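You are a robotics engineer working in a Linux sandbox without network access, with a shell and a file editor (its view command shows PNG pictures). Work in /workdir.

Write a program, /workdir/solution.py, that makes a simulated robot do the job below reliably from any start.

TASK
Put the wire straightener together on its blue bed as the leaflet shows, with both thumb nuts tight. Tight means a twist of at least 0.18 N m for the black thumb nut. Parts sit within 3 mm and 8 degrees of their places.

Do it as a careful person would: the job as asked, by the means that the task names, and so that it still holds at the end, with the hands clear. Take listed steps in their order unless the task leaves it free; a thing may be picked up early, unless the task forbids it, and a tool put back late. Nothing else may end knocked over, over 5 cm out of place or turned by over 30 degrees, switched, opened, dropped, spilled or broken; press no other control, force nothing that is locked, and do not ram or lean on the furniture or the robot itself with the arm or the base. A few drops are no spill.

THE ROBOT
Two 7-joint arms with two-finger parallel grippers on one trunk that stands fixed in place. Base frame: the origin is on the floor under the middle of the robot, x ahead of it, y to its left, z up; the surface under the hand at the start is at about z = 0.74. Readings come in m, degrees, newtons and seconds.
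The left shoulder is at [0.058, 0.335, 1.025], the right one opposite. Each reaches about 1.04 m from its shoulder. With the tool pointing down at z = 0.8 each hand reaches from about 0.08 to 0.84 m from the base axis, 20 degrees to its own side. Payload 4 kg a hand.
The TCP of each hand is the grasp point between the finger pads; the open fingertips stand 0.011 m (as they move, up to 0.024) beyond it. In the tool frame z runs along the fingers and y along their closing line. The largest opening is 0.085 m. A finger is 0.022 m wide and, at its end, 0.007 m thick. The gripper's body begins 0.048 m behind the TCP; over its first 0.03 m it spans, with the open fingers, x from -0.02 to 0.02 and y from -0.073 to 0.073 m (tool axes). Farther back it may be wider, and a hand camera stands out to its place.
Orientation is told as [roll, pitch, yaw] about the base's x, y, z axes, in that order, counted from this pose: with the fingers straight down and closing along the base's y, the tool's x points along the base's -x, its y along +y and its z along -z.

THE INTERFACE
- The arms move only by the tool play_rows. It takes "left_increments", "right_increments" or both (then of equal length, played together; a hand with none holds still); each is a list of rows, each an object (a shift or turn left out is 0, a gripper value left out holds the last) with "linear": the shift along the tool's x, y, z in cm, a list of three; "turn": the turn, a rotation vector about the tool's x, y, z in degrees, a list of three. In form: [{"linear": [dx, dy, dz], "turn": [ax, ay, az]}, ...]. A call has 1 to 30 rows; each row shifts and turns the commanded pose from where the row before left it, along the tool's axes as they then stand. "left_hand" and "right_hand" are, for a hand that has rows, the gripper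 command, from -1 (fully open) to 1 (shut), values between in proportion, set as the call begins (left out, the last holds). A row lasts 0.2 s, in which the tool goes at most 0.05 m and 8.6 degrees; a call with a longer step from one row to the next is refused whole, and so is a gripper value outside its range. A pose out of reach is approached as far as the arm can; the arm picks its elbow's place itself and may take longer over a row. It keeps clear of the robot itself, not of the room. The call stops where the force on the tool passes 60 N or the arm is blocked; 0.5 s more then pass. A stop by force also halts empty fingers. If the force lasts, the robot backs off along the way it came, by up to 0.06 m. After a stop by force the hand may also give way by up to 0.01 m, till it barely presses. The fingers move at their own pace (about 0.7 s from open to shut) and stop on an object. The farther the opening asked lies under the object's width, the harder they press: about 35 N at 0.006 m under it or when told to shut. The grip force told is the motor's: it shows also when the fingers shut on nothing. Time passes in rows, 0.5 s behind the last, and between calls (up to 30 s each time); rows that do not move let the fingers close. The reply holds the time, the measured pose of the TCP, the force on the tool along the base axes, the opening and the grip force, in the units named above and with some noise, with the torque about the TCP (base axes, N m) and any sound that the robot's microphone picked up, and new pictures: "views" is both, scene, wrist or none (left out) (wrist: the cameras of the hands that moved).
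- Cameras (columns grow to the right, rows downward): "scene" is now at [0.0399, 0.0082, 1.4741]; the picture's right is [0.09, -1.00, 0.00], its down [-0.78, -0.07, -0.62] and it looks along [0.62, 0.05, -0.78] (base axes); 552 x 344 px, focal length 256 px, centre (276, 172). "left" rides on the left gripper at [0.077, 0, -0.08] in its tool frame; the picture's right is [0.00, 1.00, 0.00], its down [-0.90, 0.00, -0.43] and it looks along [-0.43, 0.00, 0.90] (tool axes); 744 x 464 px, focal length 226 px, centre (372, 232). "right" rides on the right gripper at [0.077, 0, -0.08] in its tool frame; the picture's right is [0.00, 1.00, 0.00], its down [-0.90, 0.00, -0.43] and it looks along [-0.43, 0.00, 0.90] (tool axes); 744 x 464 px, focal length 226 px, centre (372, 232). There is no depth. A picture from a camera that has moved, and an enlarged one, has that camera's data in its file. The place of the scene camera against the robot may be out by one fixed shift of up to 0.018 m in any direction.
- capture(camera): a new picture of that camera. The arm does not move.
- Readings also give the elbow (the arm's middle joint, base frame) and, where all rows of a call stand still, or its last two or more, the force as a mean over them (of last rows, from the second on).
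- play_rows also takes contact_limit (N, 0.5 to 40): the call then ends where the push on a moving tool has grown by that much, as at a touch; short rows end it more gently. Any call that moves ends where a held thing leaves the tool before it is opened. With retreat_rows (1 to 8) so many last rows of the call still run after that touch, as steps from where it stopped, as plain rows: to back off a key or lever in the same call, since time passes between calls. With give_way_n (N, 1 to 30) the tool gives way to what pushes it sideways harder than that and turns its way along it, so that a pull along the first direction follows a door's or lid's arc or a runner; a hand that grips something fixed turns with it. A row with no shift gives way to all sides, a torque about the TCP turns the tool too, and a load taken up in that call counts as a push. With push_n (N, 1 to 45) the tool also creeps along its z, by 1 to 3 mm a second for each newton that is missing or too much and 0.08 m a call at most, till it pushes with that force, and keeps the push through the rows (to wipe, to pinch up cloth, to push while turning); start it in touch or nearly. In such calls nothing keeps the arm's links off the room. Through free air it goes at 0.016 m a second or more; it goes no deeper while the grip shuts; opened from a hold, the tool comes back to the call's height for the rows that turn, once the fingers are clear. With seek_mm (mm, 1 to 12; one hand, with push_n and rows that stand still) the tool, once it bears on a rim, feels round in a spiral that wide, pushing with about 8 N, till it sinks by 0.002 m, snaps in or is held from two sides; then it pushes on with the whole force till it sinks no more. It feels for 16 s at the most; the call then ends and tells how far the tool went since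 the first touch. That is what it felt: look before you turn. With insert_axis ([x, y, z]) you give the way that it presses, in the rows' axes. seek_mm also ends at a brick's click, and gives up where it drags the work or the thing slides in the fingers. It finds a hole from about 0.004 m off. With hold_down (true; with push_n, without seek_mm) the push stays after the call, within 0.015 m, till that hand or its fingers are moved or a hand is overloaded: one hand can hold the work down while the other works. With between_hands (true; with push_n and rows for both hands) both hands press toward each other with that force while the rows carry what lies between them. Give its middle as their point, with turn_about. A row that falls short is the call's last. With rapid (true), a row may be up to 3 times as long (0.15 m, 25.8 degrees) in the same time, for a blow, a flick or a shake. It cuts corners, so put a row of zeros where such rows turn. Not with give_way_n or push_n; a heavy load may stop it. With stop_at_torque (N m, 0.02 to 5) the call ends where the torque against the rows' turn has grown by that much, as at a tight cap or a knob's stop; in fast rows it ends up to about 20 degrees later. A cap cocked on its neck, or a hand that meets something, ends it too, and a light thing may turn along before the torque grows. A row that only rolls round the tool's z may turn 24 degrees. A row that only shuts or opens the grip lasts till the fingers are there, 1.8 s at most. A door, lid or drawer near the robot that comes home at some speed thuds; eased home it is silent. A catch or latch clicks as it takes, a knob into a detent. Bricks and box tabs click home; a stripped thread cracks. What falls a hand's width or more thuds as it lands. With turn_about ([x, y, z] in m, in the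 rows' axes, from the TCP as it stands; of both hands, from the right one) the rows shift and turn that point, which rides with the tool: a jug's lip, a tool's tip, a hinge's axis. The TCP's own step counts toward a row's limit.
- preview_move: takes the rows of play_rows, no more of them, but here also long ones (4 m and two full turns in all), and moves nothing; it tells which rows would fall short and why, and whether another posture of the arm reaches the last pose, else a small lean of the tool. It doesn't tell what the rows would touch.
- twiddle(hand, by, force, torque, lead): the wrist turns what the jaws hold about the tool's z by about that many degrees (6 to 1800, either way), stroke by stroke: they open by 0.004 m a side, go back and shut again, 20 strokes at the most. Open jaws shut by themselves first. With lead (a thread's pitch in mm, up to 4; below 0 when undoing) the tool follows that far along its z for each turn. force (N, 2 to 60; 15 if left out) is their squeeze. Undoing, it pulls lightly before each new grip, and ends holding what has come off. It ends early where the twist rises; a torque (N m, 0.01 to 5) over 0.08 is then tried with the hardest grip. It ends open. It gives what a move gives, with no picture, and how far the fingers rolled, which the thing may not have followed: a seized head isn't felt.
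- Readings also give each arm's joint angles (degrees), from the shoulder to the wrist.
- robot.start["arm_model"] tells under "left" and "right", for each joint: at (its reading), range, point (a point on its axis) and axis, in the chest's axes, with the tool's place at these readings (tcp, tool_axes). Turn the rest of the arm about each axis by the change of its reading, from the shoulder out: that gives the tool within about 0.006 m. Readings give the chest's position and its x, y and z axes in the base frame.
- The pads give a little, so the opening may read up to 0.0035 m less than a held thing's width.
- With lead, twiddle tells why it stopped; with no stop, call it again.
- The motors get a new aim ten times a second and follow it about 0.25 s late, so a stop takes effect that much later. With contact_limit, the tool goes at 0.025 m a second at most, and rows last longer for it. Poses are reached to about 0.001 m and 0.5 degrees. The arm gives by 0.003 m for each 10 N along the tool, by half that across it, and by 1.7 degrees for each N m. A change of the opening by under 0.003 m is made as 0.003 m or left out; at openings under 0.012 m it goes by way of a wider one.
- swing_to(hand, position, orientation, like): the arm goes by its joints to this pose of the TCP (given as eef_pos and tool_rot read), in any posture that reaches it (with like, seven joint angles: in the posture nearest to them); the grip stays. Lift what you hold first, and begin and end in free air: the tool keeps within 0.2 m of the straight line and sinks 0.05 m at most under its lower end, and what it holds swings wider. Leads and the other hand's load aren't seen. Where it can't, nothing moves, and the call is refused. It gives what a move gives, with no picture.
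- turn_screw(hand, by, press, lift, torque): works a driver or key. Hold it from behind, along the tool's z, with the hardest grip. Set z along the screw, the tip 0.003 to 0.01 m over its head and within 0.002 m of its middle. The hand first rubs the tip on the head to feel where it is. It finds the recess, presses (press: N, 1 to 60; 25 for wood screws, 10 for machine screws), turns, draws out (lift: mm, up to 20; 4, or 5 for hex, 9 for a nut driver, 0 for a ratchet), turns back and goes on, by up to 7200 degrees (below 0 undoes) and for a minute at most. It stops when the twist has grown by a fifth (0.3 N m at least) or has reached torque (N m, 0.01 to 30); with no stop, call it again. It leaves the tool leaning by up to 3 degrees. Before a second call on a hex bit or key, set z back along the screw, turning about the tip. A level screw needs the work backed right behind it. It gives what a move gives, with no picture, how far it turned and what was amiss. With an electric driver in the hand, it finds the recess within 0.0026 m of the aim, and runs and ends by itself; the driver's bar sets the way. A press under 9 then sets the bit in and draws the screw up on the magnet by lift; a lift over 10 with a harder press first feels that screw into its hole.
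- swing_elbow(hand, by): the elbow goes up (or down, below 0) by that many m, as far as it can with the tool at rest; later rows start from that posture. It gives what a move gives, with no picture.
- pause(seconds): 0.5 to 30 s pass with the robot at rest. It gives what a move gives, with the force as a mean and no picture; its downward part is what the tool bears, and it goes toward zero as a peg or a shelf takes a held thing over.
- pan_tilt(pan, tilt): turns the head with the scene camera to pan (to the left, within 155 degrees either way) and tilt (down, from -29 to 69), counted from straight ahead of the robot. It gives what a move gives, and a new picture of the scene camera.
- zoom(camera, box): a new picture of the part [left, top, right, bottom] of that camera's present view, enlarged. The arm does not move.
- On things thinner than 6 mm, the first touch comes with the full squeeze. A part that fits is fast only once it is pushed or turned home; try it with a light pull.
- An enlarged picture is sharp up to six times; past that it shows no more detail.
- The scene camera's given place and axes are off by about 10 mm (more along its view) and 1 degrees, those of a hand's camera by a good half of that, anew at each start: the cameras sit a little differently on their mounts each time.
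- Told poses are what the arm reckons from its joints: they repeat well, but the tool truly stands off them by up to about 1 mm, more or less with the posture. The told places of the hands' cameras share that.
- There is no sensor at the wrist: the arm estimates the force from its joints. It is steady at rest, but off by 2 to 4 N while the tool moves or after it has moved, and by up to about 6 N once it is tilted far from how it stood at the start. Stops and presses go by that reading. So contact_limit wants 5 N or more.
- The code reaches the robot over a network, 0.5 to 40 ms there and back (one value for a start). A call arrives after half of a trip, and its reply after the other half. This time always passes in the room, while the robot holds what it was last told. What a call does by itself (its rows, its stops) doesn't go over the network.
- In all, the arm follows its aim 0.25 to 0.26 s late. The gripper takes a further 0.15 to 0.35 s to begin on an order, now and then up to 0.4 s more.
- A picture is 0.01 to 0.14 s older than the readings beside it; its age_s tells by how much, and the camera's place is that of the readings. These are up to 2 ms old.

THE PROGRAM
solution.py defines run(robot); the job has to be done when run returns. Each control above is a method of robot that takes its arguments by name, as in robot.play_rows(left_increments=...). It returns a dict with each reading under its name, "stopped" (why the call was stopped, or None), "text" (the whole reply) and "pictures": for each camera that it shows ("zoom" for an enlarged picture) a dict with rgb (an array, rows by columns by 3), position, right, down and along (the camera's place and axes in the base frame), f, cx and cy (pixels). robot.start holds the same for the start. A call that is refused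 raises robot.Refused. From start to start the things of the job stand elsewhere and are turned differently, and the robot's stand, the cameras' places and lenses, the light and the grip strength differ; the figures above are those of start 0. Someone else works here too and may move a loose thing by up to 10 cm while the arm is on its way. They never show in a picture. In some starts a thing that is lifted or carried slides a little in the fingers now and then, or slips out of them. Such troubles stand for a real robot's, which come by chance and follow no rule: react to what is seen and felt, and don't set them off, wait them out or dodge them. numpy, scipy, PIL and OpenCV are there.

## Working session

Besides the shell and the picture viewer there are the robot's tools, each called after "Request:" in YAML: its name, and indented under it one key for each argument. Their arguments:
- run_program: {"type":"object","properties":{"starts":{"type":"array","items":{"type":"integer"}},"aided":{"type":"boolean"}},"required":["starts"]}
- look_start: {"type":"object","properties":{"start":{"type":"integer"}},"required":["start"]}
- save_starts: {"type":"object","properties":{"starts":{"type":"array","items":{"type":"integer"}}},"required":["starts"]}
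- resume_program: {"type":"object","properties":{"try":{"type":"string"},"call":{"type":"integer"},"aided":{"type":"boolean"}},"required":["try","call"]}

Start 0 reads:
time: 0.0
left_eef_pos: [0.491, 0.2326, 1.0021]
left_tool_rot: [0.0, 0.0, 0.1]
left_contact_force: [0.0, 0.0, 0.0]
left_wrist_torque: [0.0, 0.0, 0.0]
left_gripper_width: 0.0852
left_grasp_force: 0.1
left_joint angles: [-20.5, 28.9, -51.6, 88.4, 23.2, 74.0, 145.9]
left_elbow: [0.2429, 0.4069, 1.396]
right_eef_pos: [0.5074, -0.1958, 1.0531]
right_tool_rot: [0.0, -0.2, 0.0]
right_contact_force: [0.0, 0.0, 0.0]
right_wrist_torque: [0.0, 0.0, 0.0]
right_gripper_width: 0.0852
right_grasp_force: 0.1
right_joint angles: [-15.8, 31.5, -56.4, 76.6, 26.1, 85.1, 141.3]
right_elbow: [0.2651, -0.396, 1.3861]
chest position: [0.0001, 0.0, 1.0249]
chest axes: [[1.0, 0.0004, 0.0], [-0.0004, 1.0, 0.0], [0.0, 0.0, 1.0]]
head pan, tilt: [4.9, 51.5]
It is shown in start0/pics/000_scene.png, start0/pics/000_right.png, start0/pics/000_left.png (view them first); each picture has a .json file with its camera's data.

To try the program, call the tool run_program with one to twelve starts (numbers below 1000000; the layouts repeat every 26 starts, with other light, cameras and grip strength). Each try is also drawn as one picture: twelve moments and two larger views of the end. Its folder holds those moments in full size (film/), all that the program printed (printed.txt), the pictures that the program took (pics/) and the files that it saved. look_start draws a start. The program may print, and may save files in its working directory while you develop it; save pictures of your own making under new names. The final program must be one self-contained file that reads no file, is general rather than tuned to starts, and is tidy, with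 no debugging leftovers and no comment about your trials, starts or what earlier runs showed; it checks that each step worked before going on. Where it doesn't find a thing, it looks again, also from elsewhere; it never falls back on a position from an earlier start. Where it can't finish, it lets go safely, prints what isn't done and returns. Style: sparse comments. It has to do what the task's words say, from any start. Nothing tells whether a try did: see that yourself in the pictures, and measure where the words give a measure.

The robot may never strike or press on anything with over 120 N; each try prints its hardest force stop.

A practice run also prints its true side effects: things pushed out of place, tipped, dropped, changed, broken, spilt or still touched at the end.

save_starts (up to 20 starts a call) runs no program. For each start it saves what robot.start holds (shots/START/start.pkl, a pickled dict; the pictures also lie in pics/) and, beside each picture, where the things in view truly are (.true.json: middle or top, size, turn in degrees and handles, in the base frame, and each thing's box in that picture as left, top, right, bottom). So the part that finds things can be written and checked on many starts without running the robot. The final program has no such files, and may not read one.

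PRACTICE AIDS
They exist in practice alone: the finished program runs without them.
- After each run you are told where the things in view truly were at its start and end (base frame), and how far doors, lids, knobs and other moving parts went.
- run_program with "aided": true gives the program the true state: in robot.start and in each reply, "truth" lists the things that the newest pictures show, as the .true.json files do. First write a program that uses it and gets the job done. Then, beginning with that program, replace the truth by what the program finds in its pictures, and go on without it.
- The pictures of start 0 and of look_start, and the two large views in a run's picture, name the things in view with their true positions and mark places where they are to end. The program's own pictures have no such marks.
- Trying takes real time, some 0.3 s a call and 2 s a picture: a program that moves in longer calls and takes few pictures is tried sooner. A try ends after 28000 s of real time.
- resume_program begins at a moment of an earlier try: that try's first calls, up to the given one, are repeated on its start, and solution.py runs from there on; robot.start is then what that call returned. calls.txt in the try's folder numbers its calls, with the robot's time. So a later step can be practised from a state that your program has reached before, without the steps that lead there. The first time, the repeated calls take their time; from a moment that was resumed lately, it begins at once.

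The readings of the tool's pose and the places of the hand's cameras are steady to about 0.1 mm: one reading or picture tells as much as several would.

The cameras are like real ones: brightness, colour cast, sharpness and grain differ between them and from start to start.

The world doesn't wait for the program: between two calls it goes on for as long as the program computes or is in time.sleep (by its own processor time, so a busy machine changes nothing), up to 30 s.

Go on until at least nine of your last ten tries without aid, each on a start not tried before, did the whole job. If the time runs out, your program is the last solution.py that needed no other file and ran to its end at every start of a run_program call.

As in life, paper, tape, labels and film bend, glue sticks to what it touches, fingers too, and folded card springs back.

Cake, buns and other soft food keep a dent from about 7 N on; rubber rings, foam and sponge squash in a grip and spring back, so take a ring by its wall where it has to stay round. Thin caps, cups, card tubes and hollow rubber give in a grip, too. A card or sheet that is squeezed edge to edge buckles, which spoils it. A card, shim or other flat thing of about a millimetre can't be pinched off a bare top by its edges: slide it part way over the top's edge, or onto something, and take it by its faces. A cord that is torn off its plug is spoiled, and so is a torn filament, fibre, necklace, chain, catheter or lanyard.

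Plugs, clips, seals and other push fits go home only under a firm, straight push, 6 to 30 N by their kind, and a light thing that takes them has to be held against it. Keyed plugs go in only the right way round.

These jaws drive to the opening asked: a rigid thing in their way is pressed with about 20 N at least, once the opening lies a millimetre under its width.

```bash
cd /workdir; ls -laR . | head -50; cat start0/pics/*.json; nproc; free -g
```

```text
.:
total 16
drwxr-xr-x  4 agent agent 4096 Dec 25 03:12 .
drwxr-xr-x 22 root  root  4096 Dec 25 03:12 ..
drwxr-xr-x  2 agent agent 4096 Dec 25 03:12 pics
drwxr-xr-x  3 agent agent 4096 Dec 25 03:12 start0

./pics:
total 8
drwxr-xr-x 2 agent agent 4096 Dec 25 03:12 .
drwxr-xr-x 4 agent agent 4096 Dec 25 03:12 ..

./start0:
total 12
drwxr-xr-x 3 agent agent 4096 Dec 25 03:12 .
drwxr-xr-x 4 agent agent 4096 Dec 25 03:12 ..
drwxr-xr-x 2 agent agent 4096 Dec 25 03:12 pics

./start0/pics:
total 1128
drwxr-xr-x 2 agent agent   4096 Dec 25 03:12 .
drwxr-xr-x 3 agent agent   4096 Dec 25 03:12 ..
-rw-r--r-- 1 agent agent    197 Jan  1  1970 000_left.json
-rw-r--r-- 1 agent agent 408797 Jan  1  1970 000_left.png
-rw-r--r-- 1 agent agent    198 Jan  1  1970 000_right.json
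-rw-r--r-- 1 agent agent 425353 Jan  1  1970 000_right.png
-rw-r--r-- 1 agent agent    197 Jan  1  1970 000_scene.json
-rw-r--r-- 1 agent agent 295094 Jan  1  1970 000_scene.png
{"position": [0.4138, 0.2324, 1.0819], "right": [-0.0014, 1.0, -0.0009], "down": [0.9028, 0.0016, 0.4299], "along": [0.4299, -0.0002, -0.9028], "f": 226.5, "cx": 372.0, "cy": 232.0, "age_s": 0.021}{"position": [0.4306, -0.1962, 1.1333], "right": [-0.0004, 1.0, -0.0014], "down": [0.9016, 0.0009, 0.4325], "along": [0.4325, -0.0011, -0.9016], "f": 226.5, "cx": 372.0, "cy": 232.0, "age_s": 0.029}{"position": [0.0399, 0.0082, 1.4741], "right": [0.086, -0.9963, 0.0], "down": [-0.7792, -0.0673, -0.6231], "along": [0.6208, 0.0536, -0.7821], "f": 256.5, "cx": 276.0, "cy": 172.0, "age_s": 0.028}2
               total        used        free      shared  buff/cache   available
Mem:               3           0           3           0           0           3
Swap:              0           0           0
```

View /workdir/start0/pics/000_scene.png

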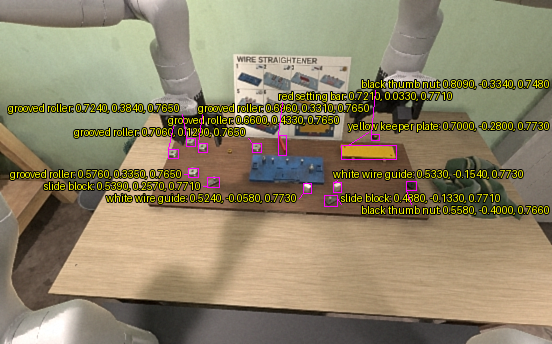

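View /workdir/start0/pics/000_right.png

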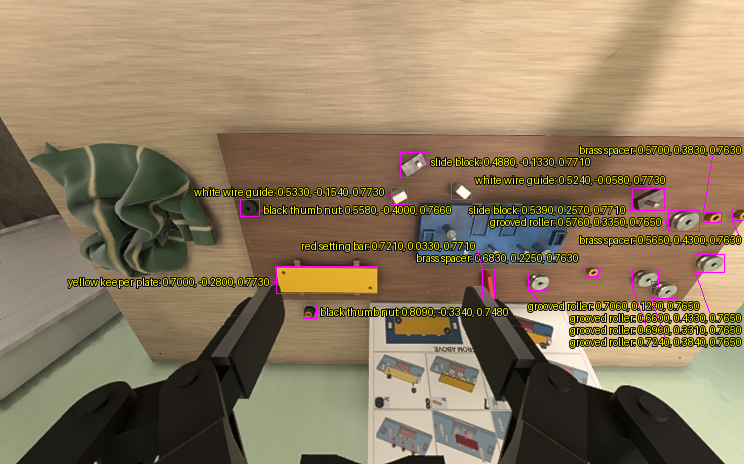

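View /workdir/start0/pics/000_left.png

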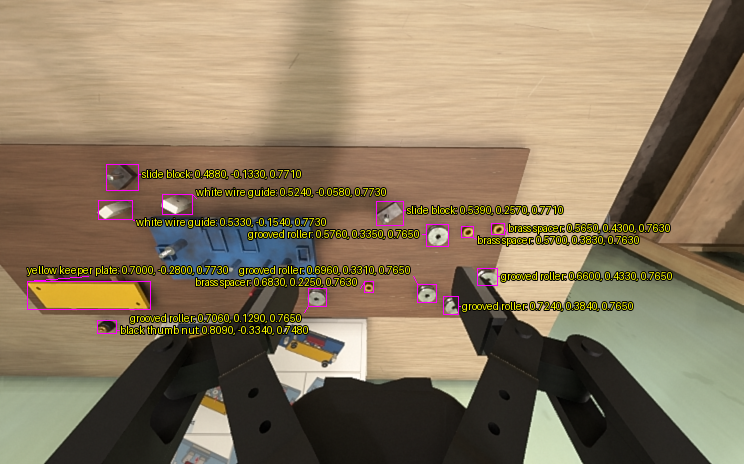

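```bash
cd /workdir; cat > solution.py <<'EOF'
import numpy as np
from PIL import Image
def run(robot):
    print(robot.start.keys())
    for k,v in robot.start.items():
        if k!='pictures': print(k, v)
    r=robot.zoom(camera='scene', box=[225,48,360,145])
    print(r['text'])
    r=robot.zoom(camera='scene', box=[230,60,295,105])
    r=robot.zoom(camera='scene', box=[290,60,355,105])
    r=robot.zoom(camera='scene', box=[230,100,295,145])
    r=robot.zoom(camera='scene', box=[290,100,355,145])
    r=robot.zoom(camera='scene', box=[240,135,340,200])
    r=robot.zoom(camera='right', box=[360,300,600,464])
    r=robot.zoom(camera='right', box=[410,185,570,280])
    print({k:(v if k!='rgb' else v.shape) for k,v in r['pictures']['zoom'].items()})
EOF
```

```text
(no output)
```

Request:
run_program:
  starts: [0]
  aided: true

```text
start 0: the program ran to its end; ended at 1 s after 8 calls; force stops 0; side effects: none; picture: runs/001_start0/film.png
truly, at the start (base frame, m): slide block middle [0.488, -0.133, 0.771], turned 35.0 degrees; white wire guide middle [0.533, -0.154, 0.773], turned 31.0 degrees; slide block middle [0.539, 0.257, 0.771], turned -144.0 degrees; white wire guide middle [0.524, -0.058, 0.773], turned -36.0 degrees; brass spacer middle [0.683, 0.225, 0.763], turned 75.0 degrees; brass spacer middle [0.565, 0.43, 0.763], turned -16.0 degrees; brass spacer middle [0.57, 0.383, 0.763], turned 136.0 degrees; grooved roller middle [0.706, 0.129, 0.765], turned -104.0 degrees; grooved roller middle [0.576, 0.335, 0.765], turned 3.0 degrees; grooved roller middle [0.66, 0.433, 0.765], turned 92.0 degrees; grooved roller middle [0.696, 0.331, 0.765], turned 156.0 degrees; grooved roller middle [0.724, 0.384, 0.765], turned -15.0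 degrees; red setting bar middle [0.721, 0.033, 0.771], turned -161.0 degrees; yellow keeper plate middle [0.7, -0.28, 0.773], turned -90.0 degrees; black thumb nut middle [0.809, -0.334, 0.748], turned 75.0 degrees; black thumb nut middle [0.558, -0.4, 0.766], turned 163.0 degrees
truly, at the end (base frame, m): slide block middle [0.488, -0.133, 0.771], turned 35.0 degrees; white wire guide middle [0.533, -0.154, 0.773], turned 31.0 degrees; slide block middle [0.539, 0.257, 0.771], turned -144.0 degrees; white wire guide middle [0.524, -0.058, 0.773], turned -36.0 degrees; brass spacer middle [0.683, 0.225, 0.763], turned 75.0 degrees; brass spacer middle [0.565, 0.43, 0.763], turned -16.0 degrees; brass spacer middle [0.57, 0.383, 0.763], turned 136.0 degrees; grooved roller middle [0.706, 0.129, 0.765], turned -104.0 degrees; grooved roller middle [0.576, 0.335, 0.765], turned 3.0 degrees; grooved roller middle [0.66, 0.433, 0.765], turned 92.0 degrees; grooved roller middle [0.696, 0.331, 0.765], turned 156.0 degrees; grooved roller middle [0.724, 0.384, 0.765], turned -15.0 degrees; red setting bar middle [0.721, 0.033, 0.771], turned -161.0 degrees; yellow keeper plate middle [0.7, -0.28, 0.773], turned -90.0 degrees; black thumb nut middle [0.809, -0.334, 0.748], turned 75.0 degrees; black thumb nut middle [0.558, -0.4, 0.766], turned 163.0 degrees
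032, 0.032, 0.014], 'yaw': -15.0, 'tilt': 0, 'foot_top_z': [0.758, 0.772]}, {'name': 'red setting bar', 'centre': [0.721, 0.033, 0.771], 'size': [0.08, 0.007, 0.026], 'yaw': -161.0, 'tilt': 0, 'foot_top_z': [0.758, 0.784]}, {'name': 'yellow keeper plate', 'centre': [0.7, -0.28, 0.773], 'size': [0.188, 0.056, 0.006], 'yaw': -90.0, 'tilt': 0, 'foot_top_z': [0.77, 0.776]}, {'name': 'black thumb nut', 'centre': [0.809, -0.334, 0.748], 'size': [0.026, 0.026, 0.016], 'yaw': 75.0, 'tilt': 180, 'foot_top_z': [0.74, 0.756]}, {'name': 'black thumb nut', 'centre': [0.558, -0.4, 0.766], 'size': [0.026, 0.026, 0.016], 'yaw': 163.0, 'tilt': 0, 'foot_top_z': [0.758, 0.774]}]
arm_model {'left': {'at': [-20.54, 28.89, -51.61, 88.36, 23.21, 74.04, 145.92], 'range': [[-175.0, 175.0], [-126.0, 126.0], [-175.0, 175.0], [2.0, 145.0], [-175.0, 175.0], [-117.0, 117.0], [-175.0, 175.0]], 'point': [[0.06, 0.33, -0.1284], [0.0581, 0.335, 0.0], [0.1511, 0.3767, 0.1842], [0.2435, 0.4071, 0.3708], [0.4069, 0.2897, 0.316], [0.4912, 0.2326, 0.2869], [0.4912, 0.2324, 0.1194]], 'axis': [[0.0, 0.0, -1.0], [-0.3509, 0.9364, 0.0], [0.4524, 0.1695, 0.8756], [0.4247, 0.8223, -0.3787], [0.7968, -0.5381, -0.2748], [0.5597, 0.8287, 0.0003], [0.0004, 0.0001, -1.0]], 'slides': [False, False, False, False, False, False, False], 'tcp': [0.4912, 0.2324, -0.0226], 'tool_axes': [[-1.0, -0.0008, -0.0004], [-0.0008, 1.0, 0.0001], [0.0004, 0.0001, -1.0]]}, 'right': {'at': [-15.79, 31.54, -56.44, 76.56, 26.05, 85.09, 141.35], 'range': [[-175.0, 175.0], [-126.0, 126.0], [-175.0, 175.0], [2.0, 145.0], [-175.0, 175.0], [-117.0, 117.0], [-175.0, 175.0]], 'point': [[0.06, -0.33, -0.1284], [0.0585, -0.3352, 0.0], [0.1627, -0.3713, 0.1793], [0.2652, -0.3966, 0.3614], [0.424, -0.2623, 0.3468], [0.5064, -0.1963, 0.338], [0.5068, -0.1961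, 0.1706]], 'axis': [[0.0, 0.0, 1.0], [0.2721, 0.9623, 0.0], [-0.5033, 0.1423, -0.8523], [-0.533, 0.7252, 0.4358], [-0.7785, -0.6221, 0.0831], [-0.6244, 0.7811, -0.0021], [-0.0032, 0.0001, 1.0]], 'slides': [False, False, False, False, False, False, False], 'tcp': [0.5073, -0.1961, 0.0285], 'tool_axes': [[-1.0, 0.0003, -0.0032], [0.0003, 1.0, -0.0001], [0.0032, -0.0001, -1.0]]}}
3.55 times; it has an f, cx and cy of its own
{'position': array([ 0.4304, -0.1964,  1.1334]), 'right': array([-0.    ,  1.    , -0.0016]), 'down': array([9.016e-01, 7.000e-04, 4.325e-01]), 'along': array([ 0.4325, -0.0014, -0.9016]), 'f': 1053.4, 'cx': -176.7, 'cy': 229.7, 'age_s': 0.033, 'rgb': (464, 744, 3)}
```

Request:
save_starts:
  starts: [0,1,2,3,4,5,6,7,8,9,10,11,12]

```text
shots/0: start.pkl, pics/000_scene.true.json, pics/000_right.true.json, pics/000_left.true.json
shots/1: start.pkl, pics/000_scene.true.json, pics/000_right.true.json, pics/000_left.true.json
shots/2: start.pkl, pics/000_scene.true.json, pics/000_right.true.json, pics/000_left.true.json
shots/3: start.pkl, pics/000_scene.true.json, pics/000_right.true.json, pics/000_left.true.json
shots/4: start.pkl, pics/000_scene.true.json, pics/000_right.true.json, pics/000_left.true.json
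shots/5: start.pkl, pics/000_scene.true.json, pics/000_right.true.json, pics/000_left.true.json
shots/6: start.pkl, pics/000_scene.true.json, pics/000_right.true.json, pics/000_left.true.json
shots/7: start.pkl, pics/000_scene.true.json, pics/000_right.true.json, pics/000_left.true.json
shots/8: start.pkl, 
shots/9: start.pkl, pics/000_scene.true.json, pics/000_right.true.json, pics/000_left.true.json
shots/10: start.pkl, pics/000_scene.true.json, pics/000_right.true.json, pics/000_left.true.json
shots/11: start.pkl, pics/000_scene.true.json, pics/000_right.true.json, pics/000_left.true.json
shots/12: start.pkl, pics/000_scene.true.json, pics/000_right.true.json, pics/000_left.true.json
```

```bash
cd /workdir; ls -R runs/001_start0 | head -60; cat runs/001_start0/printed.txt | head -c 9000; cat runs/001_start0/calls.txt; ls -R shots/8
```

```text
runs/001_start0:
calls.txt
film
film.png
pics
printed.txt
solution.py

runs/001_start0/film:
00_0s.png
01_0s.png
02_0s.png
03_0s.png
04_0s.png
05_0s.png
06_1s.png
07_1s.png
08_1s.png
09_1s.png
10_1s.png
11_1s.png

runs/001_start0/pics:
000_left.json
000_left.png
000_right.json
000_right.png
000_scene.json
000_scene.png
001_zoom.json
001_zoom.png
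002_zoom.json
002_zoom.png
003_zoom.json
003_zoom.png
004_zoom.json
004_zoom.png
005_zoom.json
005_zoom.png
006_zoom.json
006_zoom.png
007_zoom.json
007_zoom.png
008_zoom.json
008_zoom.png
dict_keys(['stopped', 'text', 'time', 'left_eef_pos', 'left_tool_rot', 'left_contact_force', 'left_wrist_torque', 'left_gripper_width', 'left_grasp_force', 'left_joint angles', 'left_elbow', 'right_eef_pos', 'right_tool_rot', 'right_contact_force', 'right_wrist_torque', 'right_gripper_width', 'right_grasp_force', 'right_joint angles', 'right_elbow', 'chest position', 'chest axes', 'head pan, tilt', 'truth', 'pictures', 'arm_model'])
stopped None
text time: 0.0
left_eef_pos: [0.491, 0.2326, 1.0021]
left_tool_rot: [0.0, 0.0, 0.1]
left_contact_force: [0.0, 0.0, 0.0]
left_wrist_torque: [0.0, 0.0, 0.0]
left_gripper_width: 0.0852
left_grasp_force: 0.1
left_joint angles: [-20.5, 28.9, -51.6, 88.4, 23.2, 74.0, 145.9]
left_elbow: [0.2429, 0.4069, 1.396]
right_eef_pos: [0.5074, -0.1958, 1.0531]
right_tool_rot: [0.0, -0.2, 0.0]
right_contact_force: [0.0, 0.0, 0.0]
right_wrist_torque: [0.0, 0.0, 0.0]
right_gripper_width: 0.0852
right_grasp_force: 0.1
right_joint angles: [-15.8, 31.5, -56.4, 76.6, 26.1, 85.1, 141.3]
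right_elbow: [0.2651, -0.396, 1.3861]
chest position: [0.0001, 0.0, 1.0249]
chest axes: [[1.0, 0.0004, 0.0], [-0.0004, 1.0, 0.0], [0.0, 0.0, 1.0]]
head pan, tilt: [4.9, 51.5]
time 0.0
left_eef_pos [0.491, 0.2326, 1.0021]
left_tool_rot [0.0, 0.0, 0.1]
left_contact_force [0.0, 0.0, 0.0]
left_wrist_torque [0.0, 0.0, 0.0]
left_gripper_width 0.0852
left_grasp_force 0.1
left_joint angles [-20.5, 28.9, -51.6, 88.4, 23.2, 74.0, 145.9]
left_elbow [0.2429, 0.4069, 1.396]
right_eef_pos [0.5074, -0.1958, 1.0531]
right_tool_rot [0.0, -0.2, 0.0]
right_contact_force [0.0, 0.0, 0.0]
right_wrist_torque [0.0, 0.0, 0.0]
right_gripper_width 0.0852
right_grasp_force 0.1
right_joint angles [-15.8, 31.5, -56.4, 76.6, 26.1, 85.1, 141.3]
right_elbow [0.2651, -0.396, 1.3861]
chest position [0.0001, 0.0, 1.0249]
chest axes [[1.0, 0.0004, 0.0], [-0.0004, 1.0, 0.0], [0.0, 0.0, 1.0]]
head pan, tilt [4.9, 51.5]
truth [{'name': 'slide block', 'centre': [0.488, -0.133, 0.771], 'size': [0.02, 0.036, 0.026], 'yaw': 35.0, 'tilt': 0, 'foot_top_z': [0.758, 0.784]}, {'name': 'white wire guide', 'centre': [0.533, -0.154, 0.773], 'size': [0.012, 0.02, 0.03], 'yaw': 31.0, 'tilt': 0, 'foot_top_z': [0.758, 0.788]}, {'name': 'slide block', 'centre': [0.539, 0.257, 0.771], 'size': [0.02, 0.036, 0.026], 'yaw': -144.0, 'tilt': 0, 'foot_top_z': [0.758, 0.784]}, {'name': 'white wire guide', 'centre': [0.524, -0.058, 0.773], 'size': [0.012, 0.02, 0.03], 'yaw': -36.0, 'tilt': 0, 'foot_top_z': [0.758, 0.788]}, {'name': 'brass spacer', 'centre': [0.683, 0.225, 0.763], 'size': [0.016, 0.016, 0.01], 'yaw': 75.0, 'tilt': 0, 'foot_top_z': [0.758, 0.768]}, {'name': 'brass spacer', 'centre': [0.565, 0.43, 0.763], 'size': [0.016, 0.016, 0.01], 'yaw': -16.0, 'tilt': 0, 'foot_top_z': [0.758, 0.768]}, {'name': 'brass spacer', 'centre':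 [0.57, 0.383, 0.763], 'size': [0.016, 0.016, 0.01], 'yaw': 136.0, 'tilt': 0, 'foot_top_z': [0.758, 0.768]}, {'name': 'grooved roller', 'centre': [0.706, 0.129, 0.765], 'size': [0.032, 0.032, 0.014], 'yaw': -104.0, 'tilt': 0, 'foot_top_z': [0.758, 0.772]}, {'name': 'grooved roller', 'centre': [0.576, 0.335, 0.765], 'size': [0.032, 0.032, 0.014], 'yaw': 3.0, 'tilt': 0, 'foot_top_z': [0.758, 0.772]}, {'name': 'grooved roller', 'centre': [0.66, 0.433, 0.765], 'size': [0.032, 0.032, 0.014], 'yaw': 92.0, 'tilt': 0, 'foot_top_z': [0.758, 0.772]}, {'name': 'grooved roller', 'centre': [0.696, 0.331, 0.765], 'size': [0.032, 0.032, 0.014], 'yaw': 156.0, 'tilt': 0, 'foot_top_z': [0.758, 0.772]}, {'name': 'grooved roller', 'centre': [0.724, 0.384, 0.765], 'size': [0.032, 0.032, 0.014], 'yaw': -15.0, 'tilt': 0, 'foot_top_z': [0.758, 0.772]}, {'name': 'red setting bar', 'centre': [0.721, 0.033, 0.771], 'size': [0.08, 0.007, 0.026], 'yaw': -161.0, 'tilt': 0, 'foot_top_z': [0.758, 0.784]}, {'name': 'yellow keeper plate', 'centre': [0.7, -0.28, 0.773], 'size': [0.188, 0.056, 0.006], 'yaw': -90.0, 'tilt': 0, 'foot_top_z': [0.77, 0.776]}, {'name': 'black thumb nut', 'centre': [0.809, -0.334, 0.748], 'size': [0.026, 0.026, 0.016], 'yaw': 75.0, 'tilt': 180, 'foot_top_z': [0.74, 0.756]}, {'name': 'black thumb nut', 'centre': [0.558, -0.4, 0.766], 'size': [0.026, 0.026, 0.016], 'yaw': 163.0, 'tilt': 0, 'foot_top_z': [0.758, 0.774]}]
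arm_model {'left': {'at': [-20.54, 28.89, -51.61, 88.36, 23.21, 74.04, 145.92], 'range': [[-175.0, 175.0], [-126.0, 126.0], [-175.0, 175.0], [2.0, 145.0], [-175.0, 175.0], [-117.0, 117.0], [-175.0, 175.0]], 'point': [[0.06, 0.33, -0.1284], [0.0581, 0.335, 0.0], [0.1511, 0.3767, 0.1842], [0.2435, 0.4071, 0.3708], [0.4069, 0.2897, 0.316], [0.4912, 0.2326, 0.2869], [0.4912, 0.2324, 0.1194]], 'axis': [[0.0, 0.0, -1.0], [-0.3509, 0.9364, 0.0], [0.4524, 0.1695, 0.8756], [0.4247, 0.8223, -0.3787], [0.7968, -0.5381, -0.2748], [0.5597, 0.8287, 0.0003], [0.0004, 0.0001, -1.0]], 'slides': [False, False, False, False, False, False, False], 'tcp': [0.4912, 0.2324, -0.0226], 'tool_axes': [[-1.0, -0.0008, -0.0004], [-0.0008, 1.0, 0.0001], [0.0004, 0.0001, -1.0]]}, 'right': {'at': [-15.79, 31.54, -56.44, 76.56, 26.05, 85.09, 141.35], 'range': [[-175.0, 175.0], [-126.0, 126.0], [-175.0, 175.0], [2.0, 145.0], [-175.0, 175.0], [-117.0, 117.0], [-175.0, 175.0]], 'point': [[0.06, -0.33, -0.1284], [0.0585, -0.3352, 0.0], [0.1627, -0.3713, 0.1793], [0.2652, -0.3966, 0.3614], [0.424, -0.2623, 0.3468], [0.5064, -0.1963, 0.338], [0.5068, -0.1961, 0.1706]], 'axis': [[0.0, 0.0, 1.0], [0.2721, 0.9623, 0.0], [-0.5033, 0.1423, -0.8523], [-0.533, 0.7252, 0.4358], [-0.7785, -0.6221, 0.0831], [-0.6244, 0.7811, -0.0021], [-0.0032, 0.0001, 1.0]], 'slides': [False, False, False, False, False, False, False], 'tcp': [0.5073, -0.1961, 0.0285], 'tool_axes': [[-1.0, 0.0003, -0.0032], [0.0003, 1.0, -0.0001], [0.0032, -0.0001, -1.0]]}}
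3.55 times; it has an f, cx and cy of its own
{'position': array([ 0.4304, -0.1964,  1.1334]), 'right': array([-0.    ,  1.    , -0.0016]), 'down': array([9.016e-01, 7.000e-04, 4.325e-01]), 'along': array([ 0.4325, -0.0014, -0.9016]), 'f': 1053.4, 'cx': -176.7, 'cy': 229.7, 'age_s': 0.033, 'rgb': (464, 744, 3)}
1 0.1 s zoom
2 0.2 s zoom
3 0.2 s zoom
4 0.3 s zoom
5 0.4 s zoom
6 0.4 s zoom
7 0.4 s zoom
8 0.5 s zoom
shots/8:
pics
start.pkl

shots/8/pics:
000_left.json
000_left.png
000_right.json
000_right.png
000_scene.json
000_scene.png
```

View /workdir/runs/001_start0/film.png

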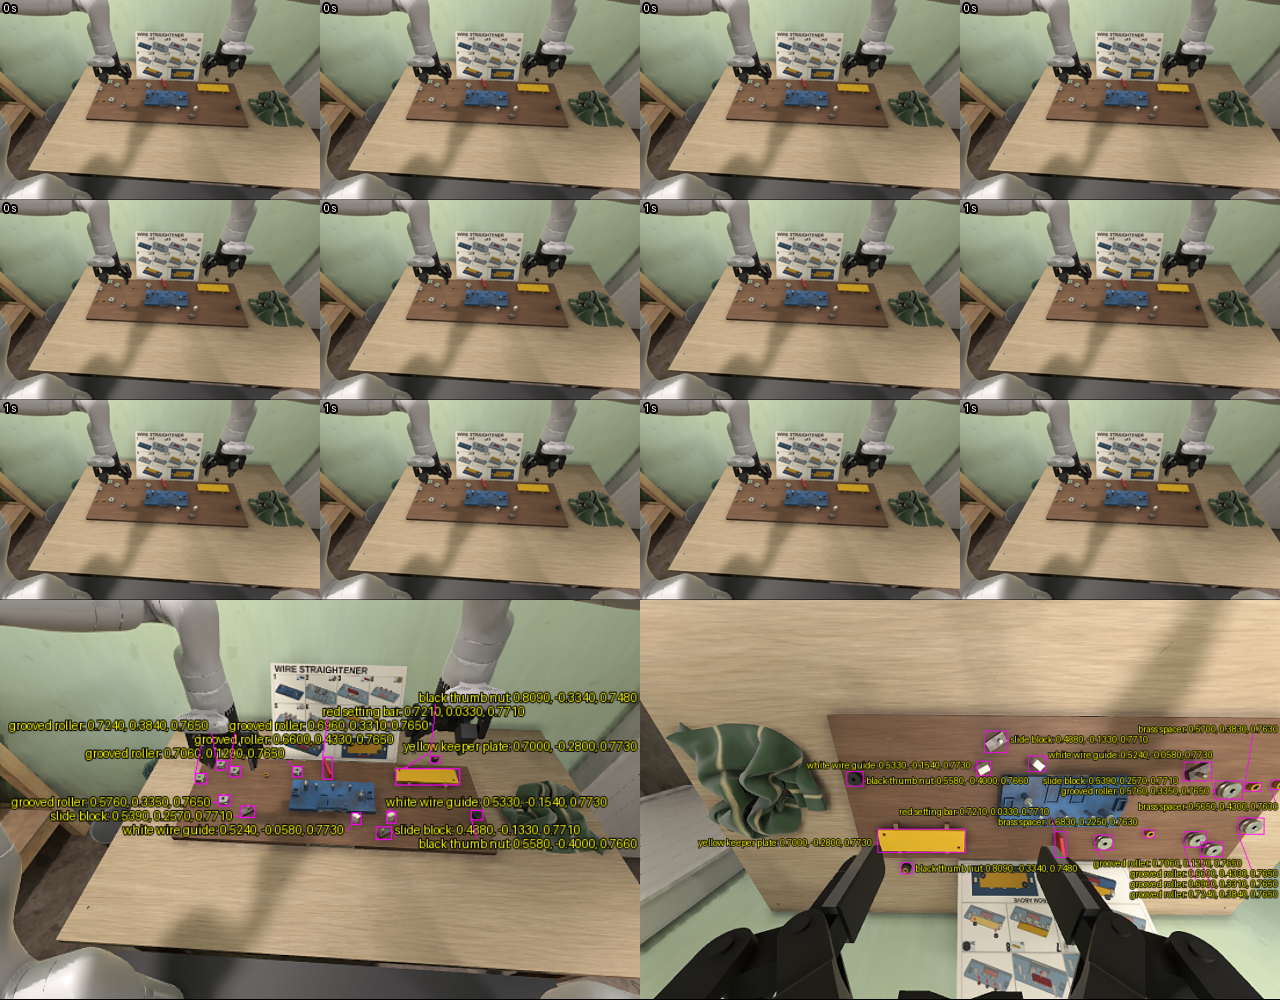

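View /workdir/runs/001_start0/pics/001_zoom.png

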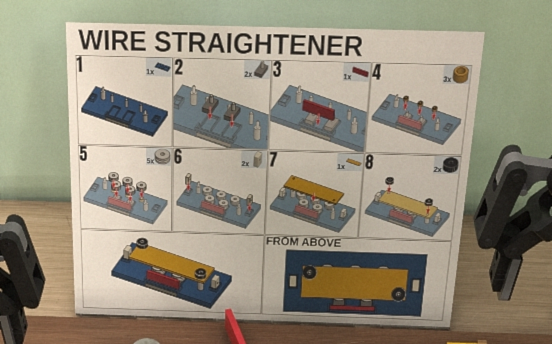

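View /workdir/runs/001_start0/pics/008_zoom.png

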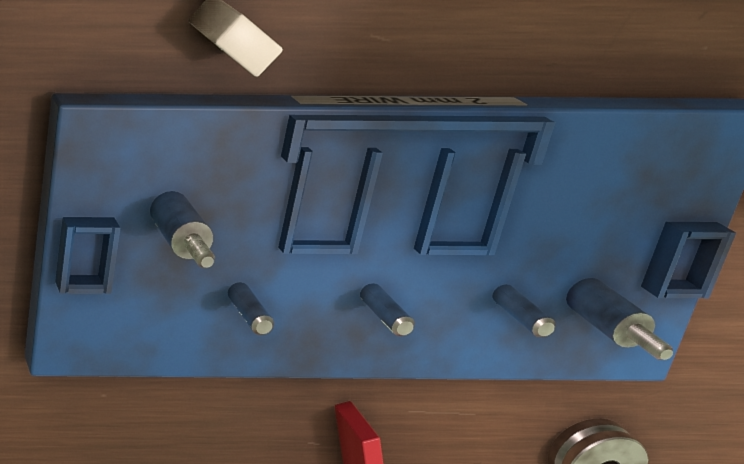

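View /workdir/runs/001_start0/pics/002_zoom.png

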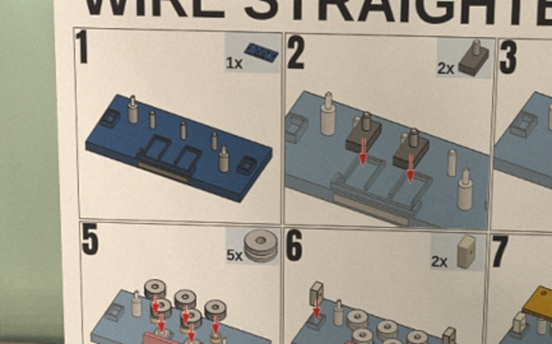

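```bash
cd /workdir; python3 -c "
from PIL import Image
ims=[Image.open(f'shots/{i}/pics/000_scene.png') for i in range(1,13)]
W=Image.new('RGB',(552*3,344*4))
for k,im in enumerate(ims): W.paste(im,(552*(k%3),344*(k//3)))
W.save('pics/scenes.png')
"; python3 - <<'EOF'
import json,glob
for i in range(13):
    d={}
    for c in ['scene','left','right']:
        try: t=json.load(open(f'/workdir/shots/{i}/pics/000_{c}.true.json'))
        except Exception as e: continue
        if i==1 and c=='scene': print(json.dumps(t)[:900])
        things=t if isinstance(t,list) else t.get('things',t)
        for o in things:
            d[(o['name'],tuple(o['centre']))]=o
    print(i,len(d))
    for k,o in sorted(d.items()): print('   ',o['name'],o['centre'],o['size'],o['yaw'],o['tilt'])
EOF
```

```text
0 16
    black thumb nut [0.558, -0.4, 0.766] [0.026, 0.026, 0.016] 163.0 0
    black thumb nut [0.809, -0.334, 0.748] [0.026, 0.026, 0.016] 75.0 180
    brass spacer [0.565, 0.43, 0.763] [0.016, 0.016, 0.01] -16.0 0
    brass spacer [0.57, 0.383, 0.763] [0.016, 0.016, 0.01] 136.0 0
    brass spacer [0.683, 0.225, 0.763] [0.016, 0.016, 0.01] 75.0 0
    grooved roller [0.576, 0.335, 0.765] [0.032, 0.032, 0.014] 3.0 0
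    grooved roller [0.66, 0.433, 0.765] [0.032, 0.032, 0.014] 92.0 0
    grooved roller [0.696, 0.331, 0.765] [0.032, 0.032, 0.014] 156.0 0
    grooved roller [0.706, 0.129, 0.765] [0.032, 0.032, 0.014] -104.0 0
    grooved roller [0.724, 0.384, 0.765] [0.032, 0.032, 0.014] -15.0 0
    red setting bar [0.721, 0.033, 0.771] [0.08, 0.007, 0.026] -161.0 0
    slide block [0.488, -0.133, 0.771] [0.02, 0.036, 0.026] 35.0 0
    slide block [0.539, 0.257, 0.771] [0.02, 0.036, 0.026] -144.0 0
    white wire guide [0.524, -0.058, 0.773] [0.012, 0.02, 0.03] -36.0 0
    white wire guide [0.533, -0.154, 0.773] [0.012, 0.02, 0.03] 31.0 0
    yellow keeper plate [0.7, -0.28, 0.773] [0.188, 0.056, 0.006] -90.0 0
{"time_s": 0.0, "things": [{"name": "slide block", "centre": [0.611, 0.094, 0.771], "size": [0.02, 0.036, 0.026], "yaw": -63.0, "tilt": 0, "foot_top_z": [0.758, 0.784], "box": [261, 183, 270, 195]}, {"name": "white wire guide", "centre": [0.558, -0.101, 0.773], "size": [0.012, 0.02, 0.03], "yaw": -145.0, "tilt": 0, "foot_top_z": [0.758, 0.788], "box": [320, 201, 328, 211]}, {"name": "slide block", "centre": [0.629, 0.325, 0.771], "size": [0.02, 0.036, 0.026], "yaw": -90.0, "tilt": 0, "foot_top_z": [0.758, 0.784], "box": [198, 173, 206, 184]}, {"name": "white wire guide", "centre": [0.63, -0.286, 0.773], "size": [0.012, 0.02, 0.03], "yaw": 39.0, "tilt": 0, "foot_top_z": [0.758, 0.788], "box": [375, 189, 384, 199]}, {"name": "brass spacer", "centre": [0.858, -0.019, 0.763], "size": [0.016, 0.016, 0.01], "yaw": 91.0, "tilt": 0, "foot_top_z": [0.758, 0.768]}, {"name": "brass spacer", "centre
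1 16
    black thumb nut [0.672, -0.273, 0.766] [0.026, 0.026, 0.016] 129.0 0
    black thumb nut [0.735, -0.232, 0.766] [0.026, 0.026, 0.016] -65.0 0
    brass spacer [0.732, 0.452, 0.763] [0.016, 0.016, 0.01] 44.0 0
    brass spacer [0.772, 0.453, 0.763] [0.016, 0.016, 0.01] 9.0 0
    brass spacer [0.858, -0.019, 0.763] [0.016, 0.016, 0.01] 91.0 0
    grooved roller [0.66, 0.465, 0.765] [0.032, 0.032, 0.014] 175.0 0
    grooved roller [0.679, 0.232, 0.765] [0.032, 0.032, 0.014] 15.0 0
    grooved roller [0.714, 0.311, 0.765] [0.032, 0.032, 0.014] -72.0 0
    grooved roller [0.741, 0.38, 0.765] [0.032, 0.032, 0.014] 122.0 0
    grooved roller [0.799, 0.223, 0.765] [0.032, 0.032, 0.014] -9.0 0
    red setting bar [0.7, -0.13, 0.771] [0.08, 0.007, 0.026] -90.0 0
    slide block [0.611, 0.094, 0.771] [0.02, 0.036, 0.026] -63.0 0
    slide block [0.629, 0.325, 0.771] [0.02, 0.036, 0.026] -90.0 0
    white wire guide [0.558, -0.101, 0.773] [0.012, 0.02, 0.03] -145.0 0
    white wire guide [0.63, -0.286, 0.773] [0.012, 0.02, 0.03] 39.0 0
    yellow keeper plate [0.8, -0.23, 0.773] [0.188, 0.056, 0.006] -90.0 0
2 16
    black thumb nut [0.575, -0.252, 0.766] [0.026, 0.026, 0.016] 127.0 0
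    black thumb nut [0.624, -0.221, 0.766] [0.026, 0.026, 0.016] 58.0 0
    brass spacer [0.646, 0.286, 0.763] [0.016, 0.016, 0.01] -99.0 0
    brass spacer [0.686, 0.433, 0.763] [0.016, 0.016, 0.01] 98.0 0
    brass spacer [0.702, 0.236, 0.763] [0.016, 0.016, 0.01] -171.0 0
    grooved roller [0.6, 0.346, 0.765] [0.032, 0.032, 0.014] -83.0 0
    grooved roller [0.694, 0.481, 0.765] [0.032, 0.032, 0.014] -12.0 0
    grooved roller [0.708, 0.174, 0.765] [0.032, 0.032, 0.014] -92.0 0
    grooved roller [0.751, 0.429, 0.765] [0.032, 0.032, 0.014] -30.0 0
    grooved roller [0.757, 0.361, 0.765] [0.032, 0.032, 0.014] 156.0 0
    red setting bar [0.714, -0.073, 0.771] [0.08, 0.007, 0.026] 10.0 0
    slide block [0.528, 0.356, 0.771] [0.02, 0.036, 0.026] 48.0 0
    slide block [0.548, 0.253, 0.771] [0.02, 0.036, 0.026] 162.0 0
    white wire guide [0.417, -0.17, 0.746] [0.012, 0.02, 0.03] 34.0 90
    white wire guide [0.484, -0.145, 0.773] [0.012, 0.02, 0.03] 139.0 0
    yellow keeper plate [0.7, -0.23, 0.773] [0.188, 0.056, 0.006] -90.0 0
3 16
    black thumb nut [0.642, -0.369, 0.766] [0.026, 0.026, 0.016] -145.0 0
    black thumb nut [0.651, -0.237, 0.766] [0.026, 0.026, 0.016] 0.0 0
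    brass spacer [0.685, 0.321, 0.763] [0.016, 0.016, 0.01] 86.0 0
    brass spacer [0.75, 0.235, 0.763] [0.016, 0.016, 0.01] -79.0 0
    brass spacer [0.765, 0.342, 0.763] [0.016, 0.016, 0.01] -64.0 0
    grooved roller [0.639, 0.456, 0.765] [0.032, 0.032, 0.014] 35.0 0
    grooved roller [0.745, 0.437, 0.765] [0.032, 0.032, 0.014] -81.0 0
    grooved roller [0.763, 0.165, 0.765] [0.032, 0.032, 0.014] -130.0 0
    grooved roller [0.798, 0.455, 0.765] [0.032, 0.032, 0.014] 141.0 0
    grooved roller [0.827, 0.336, 0.755] [0.032, 0.032, 0.014] 94.0 90
    red setting bar [0.772, 0.094, 0.771] [0.08, 0.007, 0.026] 55.0 0
    slide block [0.563, 0.057, 0.771] [0.02, 0.036, 0.026] 28.0 0
    slide block [0.581, 0.291, 0.771] [0.02, 0.036, 0.026] 85.0 0
    white wire guide [0.563, -0.13, 0.773] [0.012, 0.02, 0.03] -35.0 0
    white wire guide [0.574, 0.126, 0.773] [0.012, 0.02, 0.03] 145.0 0
    yellow keeper plate [0.75, -0.23, 0.773] [0.188, 0.056, 0.006] -90.0 0
4 16
    black thumb nut [0.64, -0.3, 0.766] [0.026, 0.026, 0.016] 134.0 0
    black thumb nut [0.69, -0.41, 0.766] [0.026, 0.026, 0.016] 174.0 0
    blue straightener bed [0.605, 0.01, 0.788] [0.25, 0.112, 0.06] -90.0 0
    brass spacer [0.57, 0.268, 0.763] [0.016, 0.016, 0.01] 87.0 0
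    brass spacer [0.724, -0.105, 0.763] [0.016, 0.016, 0.01] -6.0 0
    grooved roller [0.655, 0.375, 0.765] [0.032, 0.032, 0.014] -113.0 0
    grooved roller [0.679, 0.23, 0.765] [0.032, 0.032, 0.014] 178.0 0
    grooved roller [0.715, 0.101, 0.765] [0.032, 0.032, 0.014] -75.0 0
    grooved roller [0.732, 0.384, 0.765] [0.032, 0.032, 0.014] -81.0 0
    grooved roller [0.745, 0.231, 0.765] [0.032, 0.032, 0.014] -45.0 0
    red setting bar [0.764, -0.096, 0.771] [0.08, 0.007, 0.026] -89.0 0
    slide block [0.529, 0.21, 0.771] [0.02, 0.036, 0.026] -90.0 0
    slide block [0.529, 0.275, 0.771] [0.02, 0.036, 0.026] -90.0 0
    white wire guide [0.437, -0.065, 0.755] [0.012, 0.02, 0.03] 11.0 0
    white wire guide [0.474, -0.222, 0.773] [0.012, 0.02, 0.03] 1.0 0
    yellow keeper plate [0.7, -0.28, 0.773] [0.188, 0.056, 0.006] -90.0 0
5 16
    black thumb nut [0.573, -0.186, 0.766] [0.026, 0.026, 0.016] 66.0 0
    black thumb nut [0.634, -0.281, 0.766] [0.026, 0.026, 0.016] -134.0 0
    brass spacer [0.655, 0.434, 0.763] [0.016, 0.016, 0.01] -2.0 0
    brass spacer [0.706, 0.144, 0.763] [0.016, 0.016, 0.01] -85.0 0
    brass spacer [0.707, 0.353, 0.763] [0.016, 0.016, 0.01] -54.0 0
    grooved roller [0.557, 0.463, 0.765] [0.032, 0.032, 0.014] -47.0 0
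    grooved roller [0.68, 0.494, 0.765] [0.032, 0.032, 0.014] 81.0 0
    grooved roller [0.731, 0.431, 0.765] [0.032, 0.032, 0.014] 62.0 0
    grooved roller [0.748, 0.266, 0.765] [0.032, 0.032, 0.014] 102.0 0
    grooved roller [0.778, 0.506, 0.756] [0.032, 0.032, 0.014] -94.0 90
    red setting bar [0.604, -0.105, 0.771] [0.08, 0.007, 0.026] 137.0 0
    slide block [0.529, 0.31, 0.771] [0.02, 0.036, 0.026] -90.0 0
    slide block [0.529, 0.375, 0.771] [0.02, 0.036, 0.026] -90.0 0
    white wire guide [0.424, -0.112, 0.75] [0.012, 0.02, 0.03] -10.0 90
    white wire guide [0.456, 0.017, 0.773] [0.012, 0.02, 0.03] 31.0 0
    yellow keeper plate [0.7, -0.18, 0.773] [0.188, 0.056, 0.006] -90.0 0
6 16
    black thumb nut [0.627, -0.425, 0.766] [0.026, 0.026, 0.016] -47.0 0
    black thumb nut [0.776, -0.3, 0.752] [0.026, 0.026, 0.016] 154.0 53
    blue straightener bed [0.605, -0.04, 0.788] [0.25, 0.112, 0.06] -90.0 0
    brass spacer [0.665, 0.274, 0.763] [0.016, 0.016, 0.01] -4.0 0
    brass spacer [0.675, 0.388, 0.763] [0.016, 0.016, 0.01] -79.0 0
    grooved roller [0.57, 0.134, 0.765] [0.032, 0.032, 0.014] -117.0 0
    grooved roller [0.602, 0.353, 0.765] [0.032, 0.032, 0.014] 169.0 0
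    grooved roller [0.65, 0.205, 0.765] [0.032, 0.032, 0.014] -134.0 0
    grooved roller [0.718, -0.054, 0.765] [0.032, 0.032, 0.014] 24.0 0
    grooved roller [0.75, 0.287, 0.765] [0.032, 0.032, 0.014] 158.0 0
    red setting bar [0.727, -0.115, 0.771] [0.08, 0.007, 0.026] 24.0 0
    slide block [0.518, 0.101, 0.771] [0.02, 0.036, 0.026] -170.0 0
    slide block [0.534, 0.263, 0.771] [0.02, 0.036, 0.026] -82.0 0
    white wire guide [0.406, -0.097, 0.746] [0.012, 0.02, 0.03] -71.0 90
    white wire guide [0.498, -0.138, 0.773] [0.012, 0.02, 0.03] 35.0 0
    yellow keeper plate [0.7, -0.33, 0.773] [0.188, 0.056, 0.006] -90.0 0
7 16
    black thumb nut [0.662, -0.449, 0.766] [0.026, 0.026, 0.016] 44.0 0
    black thumb nut [0.678, -0.375, 0.766] [0.026, 0.026, 0.016] 37.0 0
    brass spacer [0.62, 0.345, 0.763] [0.016, 0.016, 0.01] -26.0 0
    brass spacer [0.779, 0.056, 0.763] [0.016, 0.016, 0.01] -161.0 0
    brass spacer [0.814, 0.34, 0.763] [0.016, 0.016, 0.01] 40.0 0
    grooved roller [0.668, 0.305, 0.765] [0.032, 0.032, 0.014] -84.0 0
    grooved roller [0.668, 0.369, 0.765] [0.032, 0.032, 0.014] -66.0 0
    grooved roller [0.763, -0.12, 0.765] [0.032, 0.032, 0.014] -51.0 0
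    grooved roller [0.766, 0.368, 0.765] [0.032, 0.032, 0.014] 134.0 0
    grooved roller [0.803, 0.293, 0.765] [0.032, 0.032, 0.014] 129.0 0
    red setting bar [0.735, -0.21, 0.771] [0.08, 0.007, 0.026] -5.0 0
    slide block [0.579, 0.225, 0.771] [0.02, 0.036, 0.026] -90.0 0
    slide block [0.593, 0.141, 0.771] [0.02, 0.036, 0.026] -31.0 0
    white wire guide [0.521, -0.243, 0.773] [0.012, 0.02, 0.03] 74.0 0
    white wire guide [0.567, -0.057, 0.773] [0.012, 0.02, 0.03] 165.0 0
    yellow keeper plate [0.75, -0.33, 0.773] [0.188, 0.056, 0.006] -90.0 0
8 0
9 16
    black thumb nut [0.658, -0.392, 0.751] [0.026, 0.026, 0.016] -168.0 38
    black thumb nut [0.689, -0.201, 0.766] [0.026, 0.026, 0.016] -38.0 0
    brass spacer [0.63, 0.369, 0.763] [0.016, 0.016, 0.01] -87.0 0
    brass spacer [0.668, 0.358, 0.763] [0.016, 0.016, 0.01] 67.0 0
    brass spacer [0.736, 0.25, 0.763] [0.016, 0.016, 0.01] 127.0 0
    grooved roller [0.61, 0.475, 0.765] [0.032, 0.032, 0.014] 81.0 0
    grooved roller [0.756, 0.445, 0.765] [0.032, 0.032, 0.014] -105.0 0
    grooved roller [0.785, 0.236, 0.765] [0.032, 0.032, 0.014] 128.0 0
    grooved roller [0.789, 0.374, 0.765] [0.032, 0.032, 0.014] 110.0 0
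    grooved roller [0.795, 0.306, 0.765] [0.032, 0.032, 0.014] -110.0 0
    red setting bar [0.723, -0.11, 0.771] [0.08, 0.007, 0.026] -175.0 0
    slide block [0.566, 0.006, 0.771] [0.02, 0.036, 0.026] 176.0 0
    slide block [0.586, 0.22, 0.771] [0.02, 0.036, 0.026] 147.0 0
    white wire guide [0.497, -0.121, 0.773] [0.012, 0.02, 0.03] 63.0 0
    white wire guide [0.534, -0.062, 0.773] [0.012, 0.02, 0.03] 89.0 0
    yellow keeper plate [0.75, -0.23, 0.773] [0.188, 0.056, 0.006] -90.0 0
10 16
    black thumb nut [0.696, -0.426, 0.748] [0.026, 0.026, 0.016] 141.0 180
    black thumb nut [0.697, -0.258, 0.766] [0.026, 0.026, 0.016] 25.0 0
    brass spacer [0.685, 0.217, 0.763] [0.016, 0.016, 0.01] -131.0 0
    brass spacer [0.787, 0.287, 0.763] [0.016, 0.016, 0.01] 7.0 0
    brass spacer [0.835, 0.452, 0.763] [0.016, 0.016, 0.01] 129.0 0
    grooved roller [0.665, 0.381, 0.765] [0.032, 0.032, 0.014] 163.0 0
    grooved roller [0.666, 0.432, 0.765] [0.032, 0.032, 0.014] 95.0 0
    grooved roller [0.743, 0.301, 0.765] [0.032, 0.032, 0.014] 84.0 0
    grooved roller [0.746, 0.354, 0.765] [0.032, 0.032, 0.014] 165.0 0
    grooved roller [0.844, 0.102, 0.765] [0.032, 0.032, 0.014] 47.0 0
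    red setting bar [0.723, -0.12, 0.771] [0.08, 0.007, 0.026] 81.0 0
    slide block [0.613, 0.014, 0.771] [0.02, 0.036, 0.026] -108.0 0
    slide block [0.629, 0.325, 0.771] [0.02, 0.036, 0.026] -90.0 0
    white wire guide [0.52, 0.019, 0.746] [0.012, 0.02, 0.03] 152.0 90
    white wire guide [0.554, -0.024, 0.773] [0.012, 0.02, 0.03] -45.0 0
    yellow keeper plate [0.8, -0.23, 0.773] [0.188, 0.056, 0.006] -90.0 0
11 16
    black thumb nut [0.601, -0.253, 0.766] [0.026, 0.026, 0.016] -6.0 0
    black thumb nut [0.661, -0.154, 0.766] [0.026, 0.026, 0.016] -162.0 0
    brass spacer [0.662, 0.476, 0.763] [0.016, 0.016, 0.01] -25.0 0
    brass spacer [0.716, 0.323, 0.763] [0.016, 0.016, 0.01] 82.0 0
    brass spacer [0.758, 0.49, 0.763] [0.016, 0.016, 0.01] 120.0 0
    grooved roller [0.643, 0.27, 0.765] [0.032, 0.032, 0.014] -134.0 0
    grooved roller [0.701, 0.531, 0.765] [0.032, 0.032, 0.014] -141.0 0
    grooved roller [0.731, 0.444, 0.765] [0.032, 0.032, 0.014] 96.0 0
    grooved roller [0.803, 0.378, 0.765] [0.032, 0.032, 0.014] -179.0 0
    grooved roller [0.826, 0.474, 0.757] [0.032, 0.032, 0.014] -93.0 48
    red setting bar [0.757, 0.16, 0.771] [0.08, 0.007, 0.026] -84.0 0
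    slide block [0.483, 0.062, 0.764] [0.02, 0.036, 0.026] -67.0 50
    slide block [0.577, 0.452, 0.771] [0.02, 0.036, 0.026] 160.0 0
    white wire guide [0.524, -0.091, 0.773] [0.012, 0.02, 0.03] -108.0 0
    white wire guide [0.594, -0.13, 0.773] [0.012, 0.02, 0.03] 70.0 0
    yellow keeper plate [0.75, -0.18, 0.773] [0.188, 0.056, 0.006] -90.0 0
12 16
    black thumb nut [0.634, -0.418, 0.766] [0.026, 0.026, 0.016] 16.0 0
    black thumb nut [0.683, -0.3, 0.766] [0.026, 0.026, 0.016] 147.0 0
    brass spacer [0.667, 0.428, 0.763] [0.016, 0.016, 0.01] -85.0 0
    brass spacer [0.684, 0.164, 0.763] [0.016, 0.016, 0.01] -145.0 0
    brass spacer [0.724, 0.353, 0.763] [0.016, 0.016, 0.01] -9.0 0
    grooved roller [0.612, 0.173, 0.765] [0.032, 0.032, 0.014] -5.0 0
    grooved roller [0.641, 0.273, 0.765] [0.032, 0.032, 0.014] 37.0 0
    grooved roller [0.756, 0.171, 0.765] [0.032, 0.032, 0.014] -95.0 0
    grooved roller [0.775, 0.235, 0.765] [0.032, 0.032, 0.014] -90.0 0
    grooved roller [0.788, 0.375, 0.765] [0.032, 0.032, 0.014] 136.0 0
    red setting bar [0.65, -0.18, 0.771] [0.08, 0.007, 0.026] -90.0 0
    slide block [0.568, 0.243, 0.771] [0.02, 0.036, 0.026] -136.0 0
    slide block [0.6, 0.403, 0.771] [0.02, 0.036, 0.026] 120.0 0
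    white wire guide [0.499, -0.024, 0.773] [0.012, 0.02, 0.03] 151.0 0
    white wire guide [0.547, -0.029, 0.773] [0.012, 0.02, 0.03] -118.0 0
    yellow keeper plate [0.75, -0.28, 0.773] [0.188, 0.056, 0.006] -90.0 0
```

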